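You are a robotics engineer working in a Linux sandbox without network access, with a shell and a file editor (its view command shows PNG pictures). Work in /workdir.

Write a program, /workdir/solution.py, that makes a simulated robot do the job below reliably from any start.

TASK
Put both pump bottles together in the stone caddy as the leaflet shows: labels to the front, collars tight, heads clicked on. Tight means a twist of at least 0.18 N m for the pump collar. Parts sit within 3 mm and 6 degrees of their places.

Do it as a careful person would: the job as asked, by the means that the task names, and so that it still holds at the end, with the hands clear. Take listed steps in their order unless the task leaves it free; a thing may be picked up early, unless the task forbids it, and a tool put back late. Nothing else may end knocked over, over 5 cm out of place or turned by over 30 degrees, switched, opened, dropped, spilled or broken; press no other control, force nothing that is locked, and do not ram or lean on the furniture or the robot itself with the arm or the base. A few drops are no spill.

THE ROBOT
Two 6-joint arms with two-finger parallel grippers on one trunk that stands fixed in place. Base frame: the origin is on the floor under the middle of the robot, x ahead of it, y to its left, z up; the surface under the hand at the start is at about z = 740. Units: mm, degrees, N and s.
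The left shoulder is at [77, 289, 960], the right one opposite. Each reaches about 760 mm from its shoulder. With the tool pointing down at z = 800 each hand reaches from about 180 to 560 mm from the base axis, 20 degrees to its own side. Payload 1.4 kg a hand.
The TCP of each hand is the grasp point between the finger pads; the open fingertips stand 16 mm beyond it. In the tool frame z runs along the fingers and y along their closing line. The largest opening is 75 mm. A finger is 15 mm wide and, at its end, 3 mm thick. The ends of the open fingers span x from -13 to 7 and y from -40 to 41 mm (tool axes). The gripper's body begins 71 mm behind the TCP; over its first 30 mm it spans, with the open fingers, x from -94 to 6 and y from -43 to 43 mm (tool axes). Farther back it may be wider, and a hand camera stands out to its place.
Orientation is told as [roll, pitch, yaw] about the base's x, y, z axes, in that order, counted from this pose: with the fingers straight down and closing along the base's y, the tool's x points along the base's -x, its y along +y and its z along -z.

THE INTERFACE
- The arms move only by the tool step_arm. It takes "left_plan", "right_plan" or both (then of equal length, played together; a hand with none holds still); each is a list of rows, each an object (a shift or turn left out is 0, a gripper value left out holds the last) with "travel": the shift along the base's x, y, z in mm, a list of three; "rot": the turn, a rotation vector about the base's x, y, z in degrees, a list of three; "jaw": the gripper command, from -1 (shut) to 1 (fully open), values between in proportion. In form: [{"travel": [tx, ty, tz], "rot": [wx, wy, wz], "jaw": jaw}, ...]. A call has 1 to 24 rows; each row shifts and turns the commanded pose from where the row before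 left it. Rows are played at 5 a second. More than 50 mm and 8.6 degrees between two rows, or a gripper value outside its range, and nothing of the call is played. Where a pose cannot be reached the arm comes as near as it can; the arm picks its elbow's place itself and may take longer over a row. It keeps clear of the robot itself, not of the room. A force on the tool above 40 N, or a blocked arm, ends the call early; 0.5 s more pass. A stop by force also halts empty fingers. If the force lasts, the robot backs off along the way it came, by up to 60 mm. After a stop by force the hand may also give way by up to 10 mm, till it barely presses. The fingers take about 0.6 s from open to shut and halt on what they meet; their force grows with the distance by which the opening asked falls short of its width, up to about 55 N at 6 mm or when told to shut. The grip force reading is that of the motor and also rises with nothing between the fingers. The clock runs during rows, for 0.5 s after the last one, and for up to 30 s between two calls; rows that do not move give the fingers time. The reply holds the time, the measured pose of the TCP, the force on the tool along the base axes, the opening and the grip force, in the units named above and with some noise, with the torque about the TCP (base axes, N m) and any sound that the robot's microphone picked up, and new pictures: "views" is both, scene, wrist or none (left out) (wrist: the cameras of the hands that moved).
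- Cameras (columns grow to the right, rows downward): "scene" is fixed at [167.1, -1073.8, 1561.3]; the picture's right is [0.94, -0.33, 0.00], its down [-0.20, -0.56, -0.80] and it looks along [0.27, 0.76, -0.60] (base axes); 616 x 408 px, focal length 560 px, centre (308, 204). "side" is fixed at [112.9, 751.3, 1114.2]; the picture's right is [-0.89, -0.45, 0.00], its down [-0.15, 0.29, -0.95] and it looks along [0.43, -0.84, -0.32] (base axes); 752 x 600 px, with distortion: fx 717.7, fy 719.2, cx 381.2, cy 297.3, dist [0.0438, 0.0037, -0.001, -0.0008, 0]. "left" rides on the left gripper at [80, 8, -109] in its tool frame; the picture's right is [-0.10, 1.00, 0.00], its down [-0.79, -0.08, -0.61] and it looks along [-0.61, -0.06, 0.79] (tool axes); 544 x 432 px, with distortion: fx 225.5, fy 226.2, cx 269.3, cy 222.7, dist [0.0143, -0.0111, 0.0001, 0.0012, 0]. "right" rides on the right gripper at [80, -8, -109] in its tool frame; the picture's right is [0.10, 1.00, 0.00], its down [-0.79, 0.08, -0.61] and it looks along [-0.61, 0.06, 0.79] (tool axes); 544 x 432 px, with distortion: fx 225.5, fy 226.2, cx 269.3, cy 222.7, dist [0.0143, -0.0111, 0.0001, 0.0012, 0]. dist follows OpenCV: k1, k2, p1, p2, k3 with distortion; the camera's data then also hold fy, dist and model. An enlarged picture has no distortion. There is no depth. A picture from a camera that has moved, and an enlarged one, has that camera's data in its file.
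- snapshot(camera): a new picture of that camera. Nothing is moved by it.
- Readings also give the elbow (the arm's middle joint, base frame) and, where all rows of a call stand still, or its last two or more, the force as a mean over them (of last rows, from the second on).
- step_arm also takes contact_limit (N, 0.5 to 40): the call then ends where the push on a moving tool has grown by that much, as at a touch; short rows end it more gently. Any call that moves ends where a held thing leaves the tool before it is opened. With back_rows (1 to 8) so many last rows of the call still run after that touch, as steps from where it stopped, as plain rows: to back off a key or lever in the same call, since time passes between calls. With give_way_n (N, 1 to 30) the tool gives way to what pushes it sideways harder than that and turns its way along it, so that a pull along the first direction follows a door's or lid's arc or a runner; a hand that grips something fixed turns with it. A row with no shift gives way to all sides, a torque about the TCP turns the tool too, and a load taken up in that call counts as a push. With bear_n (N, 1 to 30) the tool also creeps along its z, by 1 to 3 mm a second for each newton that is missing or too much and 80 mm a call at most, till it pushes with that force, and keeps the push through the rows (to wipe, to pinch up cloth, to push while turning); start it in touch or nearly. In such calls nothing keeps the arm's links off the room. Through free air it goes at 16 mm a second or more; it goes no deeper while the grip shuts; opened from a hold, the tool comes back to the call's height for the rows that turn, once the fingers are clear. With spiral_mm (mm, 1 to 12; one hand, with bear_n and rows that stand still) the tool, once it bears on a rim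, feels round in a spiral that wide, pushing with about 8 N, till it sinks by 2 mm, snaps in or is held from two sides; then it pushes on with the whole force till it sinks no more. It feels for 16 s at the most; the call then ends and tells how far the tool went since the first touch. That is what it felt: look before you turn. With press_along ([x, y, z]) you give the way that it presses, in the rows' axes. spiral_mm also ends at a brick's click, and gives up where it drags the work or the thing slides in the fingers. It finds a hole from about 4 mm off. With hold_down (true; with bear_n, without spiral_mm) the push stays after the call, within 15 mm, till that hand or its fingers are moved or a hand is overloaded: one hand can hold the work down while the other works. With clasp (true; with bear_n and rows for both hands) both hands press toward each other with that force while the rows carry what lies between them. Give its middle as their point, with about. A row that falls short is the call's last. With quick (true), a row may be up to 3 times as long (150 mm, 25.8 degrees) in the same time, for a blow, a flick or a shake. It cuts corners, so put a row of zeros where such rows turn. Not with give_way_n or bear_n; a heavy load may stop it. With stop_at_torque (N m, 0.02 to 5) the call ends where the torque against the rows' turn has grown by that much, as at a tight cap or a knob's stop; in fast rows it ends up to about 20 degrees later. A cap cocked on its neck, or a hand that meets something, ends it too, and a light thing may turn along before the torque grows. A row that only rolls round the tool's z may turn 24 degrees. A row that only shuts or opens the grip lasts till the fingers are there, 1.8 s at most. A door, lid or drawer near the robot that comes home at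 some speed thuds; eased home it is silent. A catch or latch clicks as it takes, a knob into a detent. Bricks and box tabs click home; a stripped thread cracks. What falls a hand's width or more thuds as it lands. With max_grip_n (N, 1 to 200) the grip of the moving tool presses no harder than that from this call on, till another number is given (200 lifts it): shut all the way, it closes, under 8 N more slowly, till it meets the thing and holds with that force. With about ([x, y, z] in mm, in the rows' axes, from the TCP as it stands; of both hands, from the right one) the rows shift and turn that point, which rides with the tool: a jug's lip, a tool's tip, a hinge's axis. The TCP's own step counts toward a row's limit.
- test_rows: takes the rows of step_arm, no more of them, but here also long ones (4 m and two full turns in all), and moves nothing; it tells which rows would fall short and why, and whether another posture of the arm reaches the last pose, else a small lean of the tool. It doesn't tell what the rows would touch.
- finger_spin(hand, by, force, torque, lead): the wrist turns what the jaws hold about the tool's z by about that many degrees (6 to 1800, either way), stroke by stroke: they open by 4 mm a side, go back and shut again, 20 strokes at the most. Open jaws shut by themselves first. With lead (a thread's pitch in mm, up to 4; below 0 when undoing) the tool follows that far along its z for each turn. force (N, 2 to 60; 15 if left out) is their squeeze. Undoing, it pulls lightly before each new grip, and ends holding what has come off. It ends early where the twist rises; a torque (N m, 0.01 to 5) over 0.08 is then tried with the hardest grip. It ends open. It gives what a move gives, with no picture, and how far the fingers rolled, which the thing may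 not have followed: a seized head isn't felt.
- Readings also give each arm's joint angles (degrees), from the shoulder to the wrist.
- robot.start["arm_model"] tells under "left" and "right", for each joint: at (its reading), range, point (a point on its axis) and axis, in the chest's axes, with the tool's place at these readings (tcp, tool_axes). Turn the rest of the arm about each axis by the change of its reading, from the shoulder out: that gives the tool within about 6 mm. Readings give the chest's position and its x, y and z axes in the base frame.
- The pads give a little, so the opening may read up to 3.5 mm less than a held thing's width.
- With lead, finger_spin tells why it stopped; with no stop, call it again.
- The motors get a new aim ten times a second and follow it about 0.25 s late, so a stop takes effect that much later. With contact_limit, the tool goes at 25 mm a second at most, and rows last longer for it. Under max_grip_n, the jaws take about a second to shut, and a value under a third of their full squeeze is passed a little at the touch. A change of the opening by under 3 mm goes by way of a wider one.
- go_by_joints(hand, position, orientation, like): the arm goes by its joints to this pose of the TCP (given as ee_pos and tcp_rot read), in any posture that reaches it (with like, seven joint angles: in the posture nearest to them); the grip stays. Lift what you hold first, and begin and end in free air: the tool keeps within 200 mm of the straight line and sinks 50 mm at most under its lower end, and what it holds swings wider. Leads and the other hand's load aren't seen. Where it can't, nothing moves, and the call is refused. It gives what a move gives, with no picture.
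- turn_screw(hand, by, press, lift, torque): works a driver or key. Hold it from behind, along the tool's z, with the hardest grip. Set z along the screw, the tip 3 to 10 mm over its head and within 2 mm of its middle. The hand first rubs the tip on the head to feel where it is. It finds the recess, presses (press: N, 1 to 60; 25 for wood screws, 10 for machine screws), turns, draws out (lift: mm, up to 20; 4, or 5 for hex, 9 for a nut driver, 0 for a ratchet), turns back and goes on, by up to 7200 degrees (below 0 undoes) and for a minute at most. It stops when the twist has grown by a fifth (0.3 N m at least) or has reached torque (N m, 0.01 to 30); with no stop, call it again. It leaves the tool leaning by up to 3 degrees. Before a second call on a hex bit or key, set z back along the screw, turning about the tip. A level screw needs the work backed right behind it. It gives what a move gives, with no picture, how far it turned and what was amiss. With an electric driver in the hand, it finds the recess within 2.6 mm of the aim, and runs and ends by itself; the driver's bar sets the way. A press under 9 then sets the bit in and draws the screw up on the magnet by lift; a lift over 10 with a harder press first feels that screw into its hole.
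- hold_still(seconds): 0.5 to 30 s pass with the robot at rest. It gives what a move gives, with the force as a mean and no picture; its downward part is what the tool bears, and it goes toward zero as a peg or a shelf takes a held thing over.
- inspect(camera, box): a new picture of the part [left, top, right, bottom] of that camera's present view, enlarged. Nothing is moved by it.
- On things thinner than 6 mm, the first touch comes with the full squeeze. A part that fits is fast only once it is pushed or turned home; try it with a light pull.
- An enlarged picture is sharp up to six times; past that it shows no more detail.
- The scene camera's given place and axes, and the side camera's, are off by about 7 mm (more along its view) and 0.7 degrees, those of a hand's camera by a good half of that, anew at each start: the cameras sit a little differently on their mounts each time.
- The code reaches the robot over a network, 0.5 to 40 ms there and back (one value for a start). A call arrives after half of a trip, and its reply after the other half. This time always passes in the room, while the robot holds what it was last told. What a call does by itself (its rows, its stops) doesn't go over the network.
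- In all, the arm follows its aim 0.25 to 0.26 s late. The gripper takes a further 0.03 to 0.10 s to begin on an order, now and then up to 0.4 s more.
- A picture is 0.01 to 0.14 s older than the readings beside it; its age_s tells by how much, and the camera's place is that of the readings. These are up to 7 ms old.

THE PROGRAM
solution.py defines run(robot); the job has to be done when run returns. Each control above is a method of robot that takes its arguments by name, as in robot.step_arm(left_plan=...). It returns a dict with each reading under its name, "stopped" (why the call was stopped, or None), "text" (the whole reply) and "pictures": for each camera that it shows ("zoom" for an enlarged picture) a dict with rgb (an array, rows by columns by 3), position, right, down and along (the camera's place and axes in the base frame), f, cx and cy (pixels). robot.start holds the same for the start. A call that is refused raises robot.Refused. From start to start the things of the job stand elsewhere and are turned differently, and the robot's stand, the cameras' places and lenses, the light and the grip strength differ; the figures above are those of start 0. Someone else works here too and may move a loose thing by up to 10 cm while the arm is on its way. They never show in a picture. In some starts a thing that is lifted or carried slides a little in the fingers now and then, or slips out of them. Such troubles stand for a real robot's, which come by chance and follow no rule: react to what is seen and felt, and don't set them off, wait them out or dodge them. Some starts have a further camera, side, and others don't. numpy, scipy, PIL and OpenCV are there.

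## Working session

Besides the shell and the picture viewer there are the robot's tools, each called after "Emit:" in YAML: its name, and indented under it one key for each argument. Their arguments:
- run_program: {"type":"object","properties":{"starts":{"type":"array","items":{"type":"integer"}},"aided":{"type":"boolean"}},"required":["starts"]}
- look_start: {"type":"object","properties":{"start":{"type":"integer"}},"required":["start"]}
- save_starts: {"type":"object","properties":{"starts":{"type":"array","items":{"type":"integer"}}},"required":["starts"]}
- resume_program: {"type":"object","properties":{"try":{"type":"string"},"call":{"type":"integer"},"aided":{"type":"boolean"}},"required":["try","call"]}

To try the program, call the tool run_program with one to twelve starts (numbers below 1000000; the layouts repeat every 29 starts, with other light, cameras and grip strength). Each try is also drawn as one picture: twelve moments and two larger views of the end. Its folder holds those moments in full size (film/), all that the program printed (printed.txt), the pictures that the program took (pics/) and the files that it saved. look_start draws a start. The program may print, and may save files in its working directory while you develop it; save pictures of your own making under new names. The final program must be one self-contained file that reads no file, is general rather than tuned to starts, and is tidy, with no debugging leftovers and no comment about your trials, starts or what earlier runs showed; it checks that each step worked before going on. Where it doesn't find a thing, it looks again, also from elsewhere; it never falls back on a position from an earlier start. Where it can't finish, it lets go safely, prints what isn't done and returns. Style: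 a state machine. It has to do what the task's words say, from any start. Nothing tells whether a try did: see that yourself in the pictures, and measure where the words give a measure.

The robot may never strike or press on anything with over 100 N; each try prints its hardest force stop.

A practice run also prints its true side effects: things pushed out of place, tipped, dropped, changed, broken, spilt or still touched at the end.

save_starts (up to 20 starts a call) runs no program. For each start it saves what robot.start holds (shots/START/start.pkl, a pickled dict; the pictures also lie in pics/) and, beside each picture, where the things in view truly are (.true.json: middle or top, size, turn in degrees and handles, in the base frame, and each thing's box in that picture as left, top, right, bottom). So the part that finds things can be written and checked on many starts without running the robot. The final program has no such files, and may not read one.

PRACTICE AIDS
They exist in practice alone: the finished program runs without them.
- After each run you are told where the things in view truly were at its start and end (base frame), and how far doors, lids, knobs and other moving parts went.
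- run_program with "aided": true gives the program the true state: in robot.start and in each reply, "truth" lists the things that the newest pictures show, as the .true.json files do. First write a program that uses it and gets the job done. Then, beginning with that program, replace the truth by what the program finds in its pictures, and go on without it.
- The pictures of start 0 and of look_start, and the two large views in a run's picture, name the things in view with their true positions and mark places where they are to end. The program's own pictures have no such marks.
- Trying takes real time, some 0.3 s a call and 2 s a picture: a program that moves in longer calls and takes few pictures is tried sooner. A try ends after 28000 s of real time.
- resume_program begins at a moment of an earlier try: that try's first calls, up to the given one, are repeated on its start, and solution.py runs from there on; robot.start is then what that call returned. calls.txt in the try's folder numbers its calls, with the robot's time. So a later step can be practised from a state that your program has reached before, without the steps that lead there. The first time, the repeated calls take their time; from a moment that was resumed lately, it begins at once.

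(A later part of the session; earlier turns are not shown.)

View /workdir/tmp/a.png

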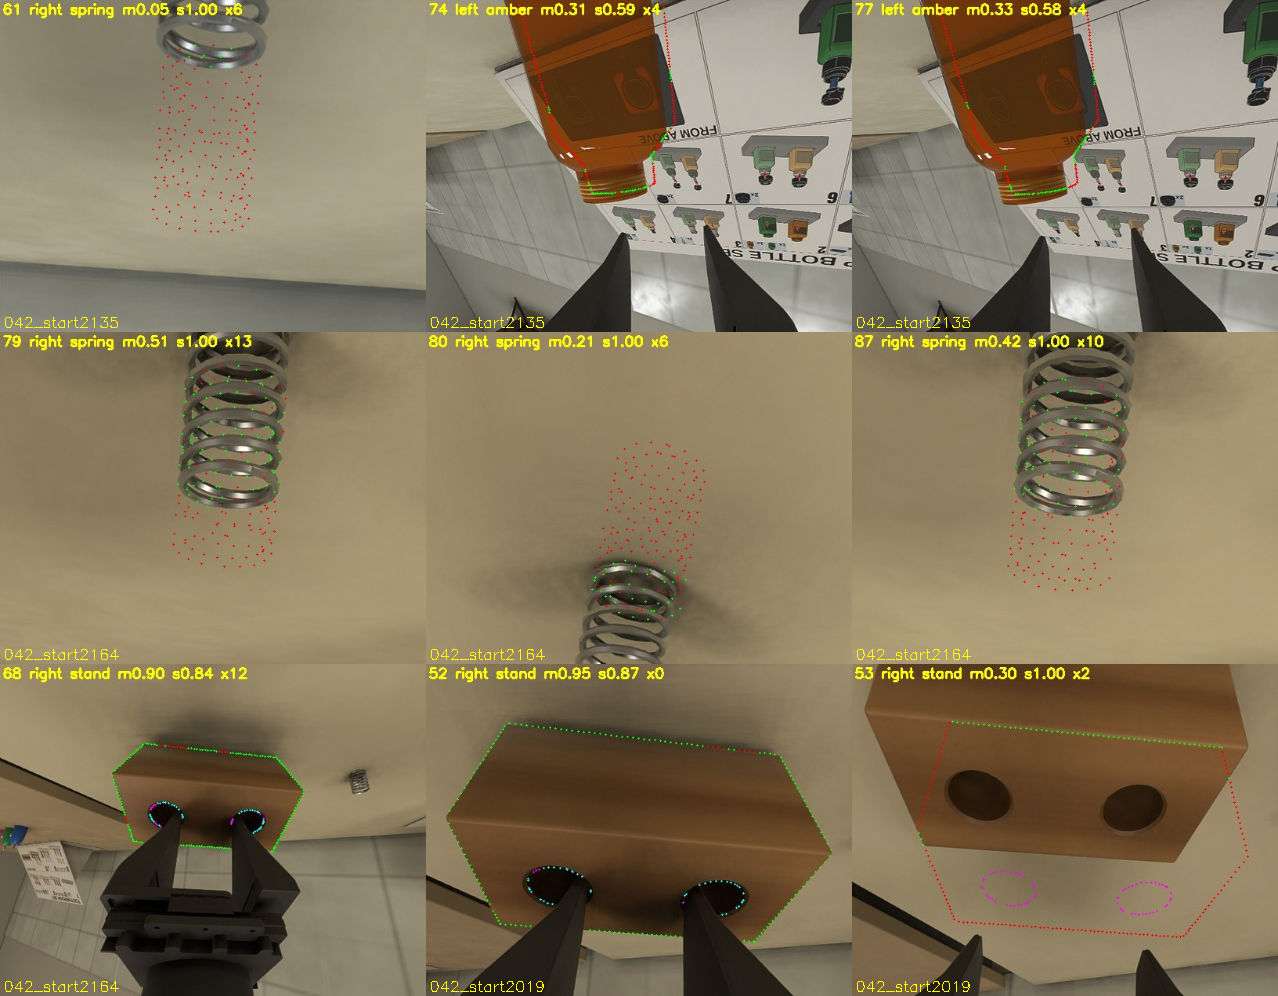

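```bash
cd /workdir && wc -l src/*.py && cat src/40_belief.py
```

```text
   112 src/00_head.py
   242 src/10_shapes.py
   269 src/20_vision.py
    98 src/30_arm.py
   251 src/40_belief.py
   137 src/45_scene.py
   320 src/50_rig.py
   392 src/55_plan.py
   280 src/60_find.py
   562 src/70_job.py
  2663 total
# ---------------------------------------------------------------------------- belief

WOBBLE = np.array([0.8, 0.8, 0.8, 0.25, 0.25, 0.25])
WOBBLE_RANGE = 50.0


def variances(spread):
    return np.diag(np.square(np.asarray(spread, float)))


class Belief:
    """An error-state Kalman filter over a tree of frames."""

    def __init__(self):
        self.frames, self.covariance = [], np.zeros((0, 0))

    def enrol(self, frame, spread):
        first = len(self.covariance)
        self.frames.append(frame)
        self.covariance = np.pad(self.covariance, (0, 6))
        self.covariance[first:, first:] = variances(spread)
        return slice(first, first + 6)

    def between(self, origin, frame):
        """The pose of a frame seen from another (None is the room), and its slopes by the state."""
        if origin is None:
            return frame.pose, frame.slopes()
        placed = inv(origin.pose) @ frame.pose
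        return placed, frame.slopes() - carried(placed) @ origin.slopes()

    def spread(self, origin, frame):
        slopes = self.between(origin, frame)[1]
        return slopes @ self.covariance @ slopes.T

    def absorb(self, origin, frame, step, information, floor):
        """Takes in a best estimate of the pose between two frames, made with a prior widened by the floor."""
        placed, slopes = self.between(origin, frame)
        shared = self.covariance @ slopes.T
        spread = slopes @ shared
        loose = inv(spread + floor)
        aim = placed @ screw(spread @ loose @ step)
        for _ in range(3):
            change = shared @ loose @ step
            for other in self.frames:
                other.nudge(change[other.block])
            step = unscrew(inv(frame.pose) @ origin.pose @ aim)
        self.covariance -= shared @ information @ inv(np.eye(6) + (spread + floor) @ information) @ shared.T
        self.covariance = (self.covariance + self.covariance.T) / 2

    def expect(self, origin, frame, placed, spread, pivot=np.eye(4)):
        """Takes in that a frame must have about this pose in another, with a spread at the pivot in it."""
        floor = 1e-4 * np.eye(6)
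        information = carried(pivot).T @ inv(variances(spread)) @ carried(pivot)
        miss = unscrew(inv(frame.pose) @ origin.pose @ placed)
        step = np.linalg.solve(information + inv(self.spread(origin, frame) + floor), information @ miss)
        self.absorb(origin, frame, step, information, floor)


class Frame:
    """A pose in a parent frame (None is the room) that is known within some spread."""

    def __init__(self, belief, parent, local, spread):
        self.belief, self.parent, self.local = belief, parent, local
        self.block = belief.enrol(self, spread)

    @property
    def pose(self):
        return self.parent.pose @ self.local if self.parent else self.local

    def own_slopes(self):
        return np.eye(6)

    def slopes(self):
        """The step of this frame, in its own axes, per unit of each state."""
        slopes = np.zeros((6, len(self.belief.covariance)))
        slopes[:, self.block] = self.own_slopes()
        return slopes + carried(self.local) @ self.parent.slopes() if self.parent else slopes

    def nudge(self, step):
        self.local = self.local @ screw(step)

    def loosen(self, spread, axes=None):
        """Adds doubt, in the frame's own axes or along and about those of the given pose."""
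        carry = np.eye(6) if axes is None else carried(inv(axes) @ self.pose)
        self.belief.covariance[self.block, self.block] += carry @ variances(spread) @ carry.T

    def fade(self, keep):
        self.belief.covariance[self.block] *= keep
        self.belief.covariance[:, self.block] *= keep

    def attach(self, parent):
        """From now on the frame rides on this parent, from where it is."""
        self.local, slopes = self.belief.between(parent, self)
        self.parent = parent
        covariance = self.belief.covariance
        covariance[self.block] = slopes @ covariance
        covariance[:, self.block] = covariance @ slopes.T


class Linkage(Frame):
    """The chain of joints from shoulder to tool; its states are the errors of the joint readings."""

    def __init__(self, belief, parent, joints):
        self.joints, self.offsets = joints, np.zeros(6)
        super().__init__(belief, parent, forward(joints), (0.8, 0.8, 1.2, 2.2, 2.2, 2.2))

    def own_slopes(self):
        steps = inv(self.local) @ forward(self.joints + self.offsets + 0.1 * np.eye(6))
        return 10 * np.c_[steps[:, :3, 3], rotvec(steps)].T

    def nudge(self, step):
        self.offsets = self.offsets + step
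        self.bend(self.joints)

    def bend(self, joints):
        self.joints, self.local = joints, forward(joints + self.offsets)


class Camera(Frame):
    def __init__(self, belief, parent, local, spread, name, data):
        super().__init__(belief, parent, local, spread)
        self.name, self.f, self.centre = name, data["f"], np.array([data["cx"], data["cy"]])
        self.size = np.array(np.shape(data["rgb"])[1::-1])


class Arm:
    """An arm as its motors read it, and where its tool and its camera are believed to be."""

    def __init__(self, belief, name, start):
        self.name, self.gap, self.held, self.squeezing = name, start[name + "_finger_gap"], None, False
        self.shoulder = shift(*SHOULDER[name])
        self.rest = np.array([10.0 * SIDE[name], -20, 115, 75, 0, 0])
        read, picture = self.reading(start), start["pictures"][name]
        self.mount = inv(read) @ camera_pose(picture)
        self.base = Frame(belief, None, self.shoulder, (6, 6, 6, 0.8, 0.8, 0.8))
        self.linkage = Linkage(belief, self.base, inverse(inv(self.shoulder) @ read))
        self.wobble = Frame(belief, self.linkage, np.eye(4), WOBBLE)
        self.tool = Frame(belief, self.wobble, np.eye(4), (2, 2, 2, 0.6, 0.6, 0.6))
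        self.camera = Camera(belief, self.tool, self.mount, (3.5, 3.5, 4.5, 0.35, 0.35, 0.35), name, picture)
        self.aim = self.joints

    @property
    def joints(self):
        return self.linkage.joints

    def reading(self, reply):
        turn = Rotation.from_euler("xyz", reply[self.name + "_tcp_rot"], degrees=True).as_matrix()
        return pose(turn, reply[self.name + "_ee_pos"]) @ TOOL_DOWN

    def follow(self, read):
        """Takes a new reading of the tool; what was learnt about the old posture alone fades."""
        joints = inverse(inv(self.shoulder) @ read)
        keep = math.exp(-norm(joints - self.joints) / WOBBLE_RANGE)
        self.linkage.bend(joints)
        self.wobble.local = screw(keep * unscrew(self.wobble.local))
        self.wobble.fade(keep)
        self.wobble.loosen(WOBBLE * math.sqrt(1 - keep * keep))

    def tool_at(self, joints):
        return self.base.pose @ forward(joints + self.linkage.offsets) @ (self.wobble.local @ self.tool.local)

    def joints_for(self, tools):
        return inverse(inv(self.base.pose) @ tools @ inv(self.wobble.local @ self.tool.local)) - self.linkage.offsets

    def leeway(self, joints):
        """Degrees left to the nearest joint limit; a nearly straight elbow counts by the reach that is left.

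        A wrist that is bent more than it reads meets its stop early, the more so the straighter the elbow.
        """
        bend = np.maximum(joints[..., 2] - FOREARM_BEND, 1)
        wrist = WRIST_STOP - joints[..., 3] - self.linkage.offsets[3] * (0.5 + 32 / bend)
        reach = np.minimum(0.0196 * bend ** 2 - 1, 0.44 * bend)
        return np.min([np.minimum(joints - LOWEST, HIGHEST - joints).min(-1), wrist, reach], axis=0)

    def lag(self):
        """How far the tool is from where it is aimed."""
        return norm((forward(self.joints) - forward(self.aim))[:3, 3])

    def outlines(self):
        """The shapes of the hand with their poses."""
        tool = self.tool.pose
        fingers = [(shape, tool @ shift(y=side * self.gap / 2)) for side, shape in FINGER_SHAPES.items()]
        return [(GRIPPER_SHAPE, tool), *fingers]

    def berth(self, joints):
        """The room round the hand that the robot does not let its other arm enter, as an obstacle."""
        return self.tool_at(joints), [post(105, -235, 80)]

    def link_balls(self, joints):
        chain = links(joints + self.linkage.offsets)
        return np.concatenate([place_balls(self.base.pose @ link, balls) for link, balls in zip(chain, LINK_BALLS)], -2)

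    def balls(self, joints, gap, cargo=None):
        balls = hand_balls(round(gap))
        if cargo:
            balls = np.vstack([balls, place_balls(cargo.local, cargo.balls)])
        return np.concatenate([place_balls(self.tool_at(joints), balls), self.link_balls(joints)], -2)


class Thing(Frame):
    """A thing of the job. Its origin is at its foot, z is its axis and -y its front.

    trust counts the looks that found it against those that did not. fronts are the turns about its axis
    at which its lettered side may yet be.
    """

    def __init__(self, belief, kind):
        super().__init__(belief, None, np.eye(4), np.zeros(6))
        self.kind, self.shape, self.blocks = kind, SHAPES[kind], BLOCKS[kind]
        self.trust, self.fronts = 0, [0]
        balls = []
        for block in self.blocks:
            half = min(block.half_x, block.half_y)
            radius = block.corner + math.hypot(half - block.corner, block.half_y - block.corner)
            levels = np.linspace(block.foot, block.top, 3 + int((block.top - block.foot) / max(radius, 10)))
            along = np.linspace(half - block.half_x, block.half_x - half, round(block.half_x / half))
            balls += [(x, block.y, z, radius) for z in levels[1:-1] for x in along]
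        self.balls = np.array(balls)

    @property
    def middle(self):
        return apply(self.pose, self.shape.middle)

    @property
    def is_read(self):
        return len(self.fronts) == 1

    def put(self, parent, local, spread):
        """Forgets where the thing was. The spread is along and about the room's axes, at its middle."""
        self.parent, self.local = parent, local
        self.fade(0)
        self.unsettle(spread)

    def settled(self):
        """The way of resting that is nearest to the present attitude, and the attitude that goes with it."""
        rolls = spin(Z, np.arange(0, 360, ROLL_STEPS.get(self.kind, 1)))
        downs = apply(pose(self.pose) @ rolls, unit(RESTS[self.kind]))
        roll, way = np.unravel_index(downs[..., 2].argmin(), downs.shape[:2])
        return RESTS[self.kind][way], pose(swing(downs[roll, way], -UP) @ self.pose[:3, :3])

    def turn_frame(self, degrees):
        """Turns the frame about the axis without moving the thing."""
        carry, covariance = carried(spin(Z, degrees)), self.belief.covariance
        self.local = self.local @ spin(Z, degrees)
        covariance[self.block] = carry @ covariance[self.block]
        covariance[:, self.block] = covariance[:, self.block] @ carry.T

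    def unsettle(self, spread):
        self.loosen(spread, shift(*self.middle))
```

```bash
cd /workdir && cat src/50_rig.py
```

```text
# ---------------------------------------------------------------------------- moving and looking

ROW_TRAVEL, ROW_TURN, MAX_ROWS = 45.0, 8.2, 24
GREATEST_LAG = 11.0


class Setback(Exception):
    """A step did not go as planned."""


class Rig:
    """Talks to the robot, and keeps the scene up to date with its replies.

    Snapped tells whether a snap has been heard since the fingers last closed.
    """

    def __init__(self, robot, scene):
        self.robot, self.scene, self.reply, self.snapped = robot, scene, robot.start, False

    @property
    def fell_short(self):
        return "out of reach" in self.reply["text"]

    def take(self, reply):
        self.reply = reply
        self.snapped |= "snap" in str(reply.get("heard"))
        for arm in self.scene.arms:
            arm.follow(arm.reading(reply))
            arm.gap = reply[arm.name + "_finger_gap"]

    def play(self, arm, rows, **options):
        """Plays the rows as far as the arm can follow them; returns why they were stopped, or None."""
        for first in range(0, len(rows), MAX_ROWS):
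            self.take(self.robot.step_arm(**{arm.name + "_plan": rows[first:first + MAX_ROWS]}, **options))
            if self.reply["stopped"]:
                arm.aim = arm.joints
            if self.reply["stopped"] or self.fell_short:
                break
        return self.reply["stopped"]

    def relax(self, arm):
        """Aims the arm at where it stands, so that it no longer strains against anything."""
        joints = arm.joints.clip(LOWEST + 1, HIGHEST - 1)
        tool = arm.shoulder @ forward(joints) @ inv(TOOL_DOWN)
        with contextlib.suppress(self.robot.Refused):
            self.take(self.robot.go_by_joints(
                hand=arm.name, position=tool[:3, 3].tolist(), like=list(self.reply[arm.name + "_joint angles"]),
                orientation=Rotation.from_matrix(tool[:3, :3]).as_euler("xyz", degrees=True).tolist()))
            arm.aim = joints

    @staticmethod
    def rows(postures, pace):
        """Rows along straight lines in joint space, starting and ending gently."""
        postures = np.array(postures)
        knots = np.arange(len(postures))

        def steps(at):
            tools = forward(np.stack([np.interp(at, knots, joint) for joint in postures.T], 1))
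            return np.diff(tools[:, :3, 3], axis=0), rotvec(tools[1:] @ inv(tools[:-1]))

        fine = np.linspace(0, knots[-1], 20 * knots[-1] + 1)
        travel, turn = steps(fine)
        time = np.r_[0, np.maximum(norm(travel, axis=1) / ROW_TRAVEL, norm(turn, axis=1) / ROW_TURN).cumsum()] / pace
        shares = np.ones(1) if time[-1] < 0.5 else np.r_[0.5, np.ones(math.ceil(time[-1]) - 1), 0.5]
        travel, turn = steps(np.interp(np.r_[0, shares.cumsum()] / shares.sum() * time[-1], time, fine))
        return [{"travel": a.tolist(), "rot": b.tolist()} for a, b in zip(travel, turn)]

    def drive(self, arm, postures, pace=1.0, gap=None, touching=False, **options):
        """Moves the aim through the postures. In free air, where the arm comes to rest shows where it is aiming."""
        rows = self.rows([arm.aim, *postures], pace)
        if gap is not None:
            rows[0]["jaw"] = self.jaw(gap)
        arm.aim = postures[-1]
        stopped = self.play(arm, rows, **options)
        if stopped and not (touching and options):
            raise Setback(f"the {arm.name} arm was stopped: {stopped}")
        if arm.held and arm.gap < EMPTY_GAP:
            raise Setback(f"the {arm.held.kind} has slipped from the fingers")
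        if arm.lag() > GREATEST_LAG and not touching:
            raise Setback(f"the {arm.name} hand was held back")
        if self.fell_short:
            self.relax(arm)
        elif not touching:
            arm.aim = arm.aim + 0.4 * (arm.joints - arm.aim)
        return stopped

    def trace(self, arm, tools, force):
        """Moves the aim through tool poses that lie close together, one in each row, bearing down more and more."""
        postures = np.vstack([arm.aim, arm.joints_for(np.array(tools))])
        give = yielding(arm.joints, -force, apply(inv(arm.base.pose), arm.held.middle))
        postures += np.linspace(0, give, len(postures))
        arm.aim = postures[-1]
        stopped = self.play(arm, [row for pair in zip(postures, postures[1:]) for row in self.rows(pair, 1.0)])
        if stopped:
            raise Setback(f"the {arm.name} arm was stopped: {stopped}")

    def push(self, arm, joints, force, point):
        """Aims so far past a posture that the hand pushes upwards with this force at the point, and in no other way."""
        self.drive(arm, [joints + yielding(joints, force, apply(inv(arm.base.pose), point))], 0.1, touching=True)

    def load(self, arm, weight, point):
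        """Takes on a weight at the point, or gives it off; the arm then bends otherwise than its motors read."""
        self.push(arm, arm.aim, weight, point)
        arm.aim = arm.joints
        arm.wobble.loosen(4 * WOBBLE)

    @staticmethod
    def line(arm, goal):
        """Postures that take the tool straight to the goal."""
        start = arm.tool_at(arm.aim)
        step = unscrew(inv(start) @ goal)
        parts = np.linspace(0, 1, 2 + int(norm(step) / 12))[1:]
        return arm.joints_for(np.array([start @ screw(part * step) for part in parts]))

    def glide(self, arm, goal, pace=0.35, **options):
        postures = self.line(arm, goal)
        if arm.leeway(postures).min() < -2:
            raise Setback(f"the {arm.name} arm does not reach")
        return self.drive(arm, postures, pace, **options)

    def settle(self, arm, goal, tries=4):
        """Glides to the goal, and makes up for what the joints' friction holds back."""
        for _ in range(tries):
            if norm(unscrew(inv(arm.tool.pose) @ goal)) > 1.0:
                self.glide(arm, goal)

    def rise(self, arm, height, pace=0.4):
        """Upwards into free air, as far as the arm reaches."""
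        postures = self.line(arm, aloft(arm.tool.pose, height))
        postures = postures[np.minimum.accumulate(arm.leeway(postures)) > min(-0.5, arm.leeway(arm.joints))]
        if len(postures):
            self.drive(arm, postures, pace, touching=True)
            if arm.lag() > GREATEST_LAG:
                self.relax(arm)
            arm.aim = arm.joints

    @staticmethod
    def jaw(gap):
        return float(np.clip(2 * gap / FULL_GAP - 1, -1, 1))

    def grip(self, arm, force):
        arm.squeezing, self.snapped = True, False
        self.play(arm, [{"jaw": -1.0}], max_grip_n=force)

    def open(self, arm, gap):
        self.play(arm, [{"jaw": self.jaw(gap)}])
        arm.squeezing = False

    def picture(self, camera, points=None, margin=0.0):
        """A new picture, enlarged around the points if any are given; None if they are out of view."""
        if points is None:
            data = self.robot.snapshot(camera=camera.name)["pictures"][camera.name]
        else:
            local = apply(inv(camera.pose), points)
            local = local[local[:, 2] > 30]
            if not len(local):
                return None
            pixels = camera.f * local[:, :2] / local[:, 2:] + camera.centre
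            low, high = np.maximum(pixels.min(0), 0), np.minimum(pixels.max(0), camera.size)
            if (high <= low).any():
                return None
            wanted = high - low + 2 * margin * camera.f / local[:, 2].mean()
            size = camera.size * np.clip((wanted / camera.size).max(), 1 / 6, 1)
            corner = np.clip((low + high - size) / 2, 0, camera.size - size)
            frame = np.round(np.r_[corner, corner + size]).astype(int).tolist()
            data = self.robot.inspect(camera=camera.name, box=frame)["pictures"]["zoom"]
        for arm in self.scene.arms:
            if camera is arm.camera:
                arm.follow(camera_pose(data) @ inv(arm.mount))
        return Picture(camera, data)


def verdict(verdicts):
    """True if any picture shows the thing, else False if any shows that it is not there, else None."""
    return max(verdicts, key=[None, False, True].index, default=None)


class Eyes:
    """Measures where things are whose place is roughly known."""

    def __init__(self, rig, scene):
        self.rig, self.scene, self.belief = rig, scene, scene.belief

    def fit(self, picture, frame, shape, hidden):
        placed = self.belief.between(picture.camera, frame)[0]
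        middle = apply(placed, shape.middle)
        along_view = carried(inv(pose(swing(UP, middle), middle)) @ placed)
        across, deep = 0.1 + 0.0002 * norm(middle), 0.006 * norm(middle)
        floor = along_view @ variances((across, across, deep, 0.5, 0.5, 0.2)) @ along_view.T
        fit = Fit(picture, shape, placed, self.belief.spread(picture.camera, frame) + floor, hidden).best()
        fit.absorb = lambda: self.belief.absorb(picture.camera, frame, fit.step, fit.information, floor)
        return fit

    def find_fingers(self, arm, picture):
        """Learns how the camera sits on its hand from the outline of the fingers."""
        shape = Shape(finger_pieces(-1, arm.gap) + finger_pieces(1, arm.gap), DARK)
        mount = arm.camera.local
        fit = self.fit(picture, arm.tool, shape,
                       lambda points, _: GRIPPER_SHAPE.hides(mount[:3, 3], apply(mount, points)))
        if fit.match > 0.55:
            fit.absorb()
        return fit.match > 0.55

    def trial(self, picture, thing):
        hidden = self.scene.occlusion(picture.camera, thing.kind, thing.middle, [thing])
        return self.fit(picture, thing, thing.shape, hidden)

    def find_spout(self, picture, head, fit):
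        """The round body of a head fits at any turn, so the head is turned to where its spout is clearly seen."""
        if fit.share < 0.5 or not 0.4 < fit.match < 0.93 or fit.spout() > 0.12:
            return fit
        best = max(fit.spun(), key=Fit.spout)
        if best.spout() < max(fit.spout(), 0) + 0.08 or best.match < max(fit.match + 0.06, 0.8):
            return fit
        head.turn_frame(best.phase + best.step[5])
        head.loosen((0, 0, 0, 0, 0, 5))
        return self.trial(picture, head)

    def sight(self, picture, thing):
        """True if the thing is seen about where it should be, False if it is not, None if the picture does not tell."""
        fit = self.trial(picture, thing)
        if thing.kind == "head" and not any(thing is arm.held for arm in self.scene.arms):
            fit = self.find_spout(picture, thing, fit)
        doubt = self.doubt(picture.camera, thing)
        if fit.share < 0.2:
            if fit.share > 0.08 and fit.match > 0.8 and fit.surprise < 6 and doubt < 2:
                fit.absorb()
            return None
        if fit.match < 0.45 or fit.surprise > 30:
            return False
        if fit.match < (thing.shape.sure if doubt < 8.5 else thing.shape.clear):
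            return None
        fit.absorb()
        return True

    def doubt(self, camera, thing):
        """The greatest standard deviation of the thing's middle across the camera's line of sight."""
        sight = apply(inv(thing.pose), camera.pose[:3, 3]) - thing.shape.middle
        carry = carried(pose(swing(UP, sight), thing.shape.middle))[:2]
        return math.sqrt(np.linalg.eigvalsh(carry @ self.belief.spread(camera, thing) @ carry.T)[-1])

    def in_view(self, camera, thing):
        """The points of the thing's outline that the camera should see, and their share of the whole."""
        placed = inv(camera.pose) @ thing.pose
        points, _, outer = thing.shape.contour(inv(placed)[:3, 3], 80)
        local = apply(placed, points[outer])
        pixels = camera.f * local[:, :2] / np.maximum(local[:, 2:], 1) + camera.centre
        seen = (local[:, 2] > 30) & (pixels > 0).all(1) & (pixels < camera.size).all(1)
        seen[seen] = ~self.scene.occlusion(camera, thing.kind, thing.middle, [thing])(local[seen])
        return apply(camera.pose, local[seen]), seen.sum() / max(len(seen), 1)

    def close_up(self, camera, things, least=0.15):
        """An enlarged picture of those of the things of which enough is in view, or None."""
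        views = [(thing, *self.in_view(camera, thing)) for thing in things]
        shown = [(thing, points) for thing, points, share in views if share > least]
        if not shown:
            return None
        return self.rig.picture(camera, np.vstack([points for _, points in shown]),
                                5 + 3 * max(self.doubt(camera, thing) for thing, _ in shown))

    def look(self, camera, *things, also=()):
        """One enlarged picture of the things, with a verdict on each; the others are measured if they show."""
        picture = self.close_up(camera, things)
        if not picture:
            return [None] * len(things)
        for thing in also:
            self.sight(picture, thing)
        return [self.sight(picture, thing) for thing in things]

    def gauge(self, cameras, thing, socket, heights, guides):
        """Puts a part at that of the heights in the socket at which it is seen best, and gives the verdict on it.

        The first height is the one that is expected. The guides are things nearby that show where the socket is.
        Against a picture that shows the place empty, only a clear sight counts.
        """
        turn = spin(Z, heading((inv(socket.pose) @ thing.pose)[:3, X]))
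        span = np.vstack([apply(socket.pose @ shift(z=z), thing.shape.points) for z in heights])
        span = span[span[:, 2] > span[:, 2].max() - 130]
        pictures = list(filter(None, (self.rig.picture(camera, span, 10) for camera in cameras)))
        for picture, guide in itertools.product(pictures, guides):
            self.sight(picture, guide)

        def evidence(height):
            thing.put(socket, shift(z=height) @ turn, (0.7, 0.7, 1.3, 1.5, 1.5, 3))
            fits = [self.trial(picture, thing) for picture in pictures]
            return 0.2 * (height == heights[0]) + sum(fit.match - thing.shape.sure + 0.05 - 0.01 * fit.surprise
                                                      for fit in fits if fit.share > 0.2)

        if evidence(heights[0]) < 0.6:
            evidence(max(heights, key=evidence))
        verdicts = [self.sight(picture, thing) for picture in pictures]
        if False not in verdicts:
            return verdict(verdicts)
        return any(self.trial(picture, thing).match > thing.shape.clear
                   for picture in itertools.compress(pictures, verdicts))

    def find_held(self, arm):
        """Measures how the held thing sits in the fingers, where it may have slid or swung; False if it is gone."""
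        thing, pad = arm.held, shift(*PAD)
        thing.loosen((1.5, 0.3, 1.5, 0.5, 4, 0.5), arm.tool.pose @ pad)
        seen = self.look(arm.camera, thing)[0]
        if seen:
            return True
        thing.loosen((5, 1, 5, 4, 8, 4), arm.tool.pose @ pad)
        believed = thing.local
        swung = {degrees: pad @ spin(Y, degrees) @ inv(pad) @ believed for degrees in range(-105, 106, 15)}
        picture = self.rig.picture(arm.camera, np.vstack([apply(arm.tool.pose @ local, thing.shape.points)
                                                          for local in swung.values()]), 10)

        def match(degrees):
            thing.local = swung[degrees]
            fit = self.trial(picture, thing)
            return fit.match * min(fit.share / 0.4, 1) - abs(degrees) / 1000 - 0.1 * bool(degrees)

        if picture and match(max(swung, key=match)) > 0.6 and self.sight(picture, thing):
            return True
        thing.local = believed
        return seen is None
```

```bash
cd /workdir && sed -n 1,300p src/70_job.py
```

```text
# ---------------------------------------------------------------------------- the job

STAND_WEIGHT, STAND_PACE = 5.0, 0.3
THREAD_PITCH, THREAD_TURN, TIGHT_HEIGHT, TIGHT_TORQUE = 2.0, 1100.0, 96.0, 0.3
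SURVEY_POSTURES = np.array([(-22.0, -25, 100, 84, 0, 0), (-12, 5, 70, 82, 0, 0)])
PATIENCE, SEARCHES = 40, 10


class Job:
    """The state machine. Each state is a method that returns the next one; a setback leads to recover.

    The stacks hold what is in place in each pocket, from the bottle up, and side names the one that is worked on.
    Fast are the collars found tight and the heads found clicked on and facing front. Patience runs out over the
    attempts since the last step forward.
    """

    def __init__(self, robot):
        self.robot, self.scene = robot, Scene(robot.start)
        self.rig = Rig(robot, self.scene)
        self.eyes = Eyes(self.rig, self.scene)
        self.finder, self.planner = Finder(self.eyes), Planner(self.scene)
        self.stacks, self.fast, self.clicked = {side: [] for side in BOTTLES}, set(), set()
        self.views = list(itertools.product(self.scene.arms, SURVEY_POSTURES))
        self.arm, self.side, self.move, self.part = self.scene.arms[0], BOTTLES[0], None, None
        self.patience, self.searches, self.sought = PATIENCE, 0, None

    def run(self):
        state = self.begin
        while state:
            try:
                state = state()
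            except (Setback, self.robot.Refused) as setback:
                print(f"Setback in {state.__name__}: {setback}.")
                self.patience -= 1
                self.planner.unrest += 0.5
                state = self.recover if self.patience > 0 else self.finish

    # ---- helpers

    @property
    def stack(self):
        return self.stacks[self.side]

    @property
    def socket(self):
        return self.stack[0] if self.stack else self.scene.pockets[self.side]

    @property
    def front(self):
        """The heading in the socket that counts as the front: midway between those of the bottle and the caddy."""
        return -heading(self.socket.local[:3, X]) / 2

    @property
    def cameras(self):
        return [self.arm.camera] + self.scene.fixed_cameras

    def awaited(self, side):
        """The kind of part that comes next on this side."""
        return (side, *PUMP_PARTS, None)[len(self.stacks[side])]

    def host(self, thing):
        """What the part goes into or onto."""
        return [self.scene.pockets[self.side].parent, *self.stack][FITTINGS[thing.kind].host]

    def height(self, thing):
        return (inv(self.socket.pose) @ thing.pose)[2, 3]

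    def askew(self, head):
        return abs(heading(head.local[:3, X]) - self.front)

    def advance(self):
        self.patience, self.planner.unrest = PATIENCE, 0.0

    def go(self, arm, joints, gap=None):
        self.arm = arm
        pace = 1.0 if not arm.held else STAND_PACE if arm.held.kind == "stand" else 0.7
        self.rig.drive(arm, self.planner.route(arm, joints, gap or arm.gap), pace, gap)

    def travel(self, arm, joints, gap=None):
        """Takes the other arm out of the way, and this one to the posture."""
        other = self.scene.other(arm)
        if abs(other.joints - other.rest).max() > 3:
            self.go(other, other.rest)
        self.go(arm, joints, gap)

    def lift(self):
        """Straight up, and with a part in the hand so far that it is out of any bottle below."""
        thing = self.arm.held
        height = SKIM + 5 if thing and thing.kind == "stand" else HOVER
        for pocket in self.scene.pockets.values() if thing and thing.kind in FITTINGS else ():
            x, y, z = apply(inv(pocket.pose) @ self.arm.tool.pose, PAD)
            if math.hypot(x, y) < 40:
                height = max(HOVER / 2, FITTINGS[thing.kind].clear + self.move.hold.height + 18 - z)
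        self.rig.rise(self.arm, height)

    def release(self):
        """Lets go, and takes the fingers off the thing."""
        arm, hold = self.arm, self.move.hold
        self.rig.open(arm, hold.width + 0.85 * hold.room)
        self.part, arm.held = arm.held, None
        self.part.attach(None)
        self.rig.rise(arm, HOVER + 30 * (self.part.kind == "collar"))

    def sees(self, thing):
        """Whether the hand's camera sees the thing in its place; if it cannot tell, it looks from nearby."""
        arm, posture = self.arm, self.arm.joints
        seen = self.eyes.look(arm.camera, thing)[0]
        if seen is None:
            self.go(arm, self.planner.peek(arm, thing.middle))
            seen = self.eyes.look(arm.camera, thing)[0]
            if seen:
                self.go(arm, posture)
        return seen

    def lose(self, thing, reason):
        """Forgets a thing that is not where it should be."""
        for arm in self.scene.arms:
            arm.held = None if arm.held is thing else arm.held
        for stack in self.stacks.values():
            stack[:] = [part for part in stack if part is not thing]
        thing.attach(None)
        thing.trust, self.finder.unseen[:] = 0, 1
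        return Setback(f"the {thing.kind} {reason}")

    # ---- looking round

    def begin(self):
        """Clears the view of the fixed cameras, and finds what they show."""
        for arm in self.scene.arms:
            self.eyes.find_fingers(arm, Picture(arm.camera, self.robot.start["pictures"][arm.name]))
            self.rig.drive(arm, [arm.rest])
        pictures = [self.rig.picture(camera) for camera in self.scene.fixed_cameras]
        for picture in pictures:
            self.finder.place_leaflet(picture)
        for picture in pictures:
            self.finder.scan(picture)
        return self.survey

    def survey(self):
        """Looks down at one more part of the table."""
        arm, posture = self.views.pop(0)
        self.travel(arm, posture * (SIDE[arm.name], 1, 1, 1, 1, 1))
        picture = self.rig.picture(arm.camera)
        self.finder.scan(picture)
        self.finder.place_leaflet(picture)
        return self.take_stock

    def take_stock(self):
        """Goes on looking till the whole kit is found, or what is missing has been sought for long enough."""
        if self.views:
            return self.survey
        self.patience -= 1
        if self.patience <= 0:
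            return self.finish
        if self.scene.missing() != self.sought:
            self.sought, self.searches = self.scene.missing(), 0
        if (self.sought and self.searches < SEARCHES) or "caddy" in self.sought or self.scene.unread():
            return self.search
        if not self.planner.table:
            places = np.array([thing.middle[:2] for thing in self.scene.known(*LOOKS) if thing.trust > 1])
            self.planner.table = places.min(0) - (0, 60), places.max(0)
        return self.choose

    def search(self):
        """Looks from a new place: at a face that may be lettered, or for a thing that is missing."""
        self.searches += 1
        if self.searches % 5 == 4:
            return self.peer
        unread = next(iter(self.scene.unread()), None)
        if unread:
            lettering, placed = LETTERING[unread.kind], unread.pose @ spin(Z, self.planner.random.choice(unread.fronts))
            target, normal = apply(placed, lettering.points.mean((0, 1))), placed[:3, :3] @ lettering.normal
        else:
            target, normal = self.finder.likeliest(self.scene.lost(*self.sought)), UP
        self.travel(*self.planner.viewpoint(target, normal), FULL_GAP)
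        self.finder.scan(self.rig.picture(self.arm.camera))
        return self.take_stock

    def peer(self):
        """Looks whether a missing part has got into a place that awaits it.

        A spring cannot be seen there; one that was lost right over it counts as inside till the piston tells.
        """
        for side in BOTTLES:
            self.side, kind = side, self.awaited(side)
            over = any(norm((thing.middle - self.socket.pose[:3, 3])[:2]) < 20 for thing in self.scene.lost(kind))
            if kind in self.sought and (kind != "spring" or (over and self.searches > 5)):
                self.part = self.scene.enlist(kind)
                self.part.local = self.socket.pose
                self.look_at_socket(kind)
                if self.is_in_socket(self.part):
                    self.part.trust = FULL_TRUST
                    return self.confirm
                self.part.attach(None)
        return self.take_stock

    def look_at_socket(self, kind):
        target = apply(self.socket.pose, [0, 0, FITTINGS[kind].release + BLOCKS[kind][-1].top])
        self.travel(*self.planner.viewpoint(target), FULL_GAP)

    # ---- deciding

    def choose(self):
        """Makes fast what is in place, fetches what the bottles would be in the way of, then takes the next part."""
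        for side, stack in self.stacks.items():
            if stack and stack[-1].kind in ("collar", "head") and stack[-1] not in self.fast:
                self.side, top = side, stack[-1]
                return self.tighten if top.kind == "collar" else self.start(cheapest(
                    self.planner.fitting(top, picks, self.socket.pose) for picks in self.planner.all_picks(top)))
        level = min(map(len, self.stacks.values()))
        sides = sorted((side for side in BOTTLES if len(self.stacks[side]) == level),
                       key=lambda side: -self.scene.pockets[side].pose[0, 3])
        self.side, done = sides[0], level > len(PUMP_PARTS)
        move = cheapest(self.planner.plan(thing, self.socket.pose, thing.kind == self.awaited(self.side))
                        for thing in self.scene.loose(*PUMP_PARTS)
                        if level <= PUMP_PARTS.index(thing.kind) + 1 and self.planner.is_awkward(thing))
        home = self.scene.stand_goal()
        if not move and home is not None and (done or self.patience == PATIENCE - 1):
            move = self.planner.homeward(self.scene.best("stand"), home, done)
        if move or done:
            return self.start(move) if move else self.review
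        options = [(np.inf, self.side, None)]
        for side in sides:
            self.side = side
            moves = [self.planner.plan(thing, self.socket.pose, True) for thing in self.scene.loose(self.awaited(side))]
            options += [(move.cost + FULL_TRUST - move.thing.trust, side, move) for move in moves if move]
            if any(cost < EASY for cost, _, _ in options):
                break
        _, self.side, move = min(options, key=lambda option: option[0])
        return self.start(move)

    def start(self, move):
        self.move = move
        return self.approach if move else self.search

    # ---- taking and putting

    def approach(self):
        """Takes the open fingers round the thing, looking at it on the way down."""
        _, arm, thing, hold, grip, _, _ = self.move
        planned, rocking = thing.middle, 2.5 * (thing.kind == "barrel")
        self.travel(arm, arm.joints_for(aloft(thing.pose @ grip, HOVER)), hold.width + hold.room)
        thing.unsettle((1.5, 1.5, 0, rocking, rocking, 1.5))
        if not self.sees(thing):
            raise self.lose(thing, "is not where it was")
        if norm(thing.middle - planned) > 12:
            return self.take_stock
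        self.rig.glide(arm, aloft(thing.pose @ grip, HOVER - 12))
        if hold != HOLDS[thing.kind][0] or thing.kind == "stand":
            self.eyes.look(arm.camera, thing)
            self.rig.settle(arm, aloft(thing.pose @ grip, HOVER / 2))
        self.rig.glide(arm, aloft(thing.pose @ grip, 3))
        thing.unsettle((0.5, 0.5, 0, 0, 0, 0.5))
        if self.eyes.look(arm.camera, thing)[0] is False:
            raise self.lose(thing, "is not between the fingers")
        self.rig.settle(arm, thing.pose @ grip, tries=2)
        return self.grasp

    def grasp(self):
        _, arm, thing, hold, _, _, _ = self.move
        self.rig.grip(arm, hold.force)
        if not (arm.gap > 3 if hold.rough else -4.5 < arm.gap - hold.width < 2.5):
            self.rig.open(arm, hold.width + hold.room)
            thing.unsettle((4, 4, 0, 0, 0, 6))
            raise Setback(f"the fingers did not close on the {thing.kind}")
        if thing.kind == "stand":
            self.rig.load(arm, STAND_WEIGHT, thing.middle)
        arm.held, thing.trust = thing, FULL_TRUST
        self.scene.anchor()
        thing.attach(arm.tool)
        axis = thing.local[:3, Z]
        thing.local = pose(swing(axis, axis * (1, hold.rough, 1)), PAD) @ shift(*-PAD) @ thing.local
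        thing.loosen((0.7, 1.5, 0.7, 2, 3, 2), arm.tool.pose @ shift(*PAD))
        thing.loosen((0, 0, 0, 0, 0, 3.5))
        if thing in self.stack:
            self.eyes.find_held(arm)
            return self.press
        self.lift()
        self.eyes.find_held(arm)
        return self.carry

    def carry(self):
        """Takes the part over its goal; if it sits otherwise in the fingers than planned, the plan is made anew."""
        _, arm, thing, hold, grip, goal, final = self.move
        gripped = shift(z=hold.height)
        if goal is None or norm(unscrew(inv(gripped) @ grip @ thing.local @ gripped)) > 7:
            self.patience -= 1
            move = self.planner.replan(self.move, self.socket.pose)
            if not move or self.patience <= 0:
                raise Setback(f"there is no place for the {thing.kind} in this grip")
            self.move = move
            return self.carry
        low_way = self.planner.skim(arm, thing, grip, goal) if thing.kind == "stand" else None
        if low_way is None:
            self.travel(arm, arm.joints_for(aloft(goal @ grip, FITTINGS[thing.kind].clear + 18 if final else HOVER)))
        else:
            self.rig.drive(arm, low_way, STAND_PACE)
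        before = thing.local
        if not self.eyes.find_held(arm) and final:
            self.move = self.move._replace(goal=None, final=False)
```

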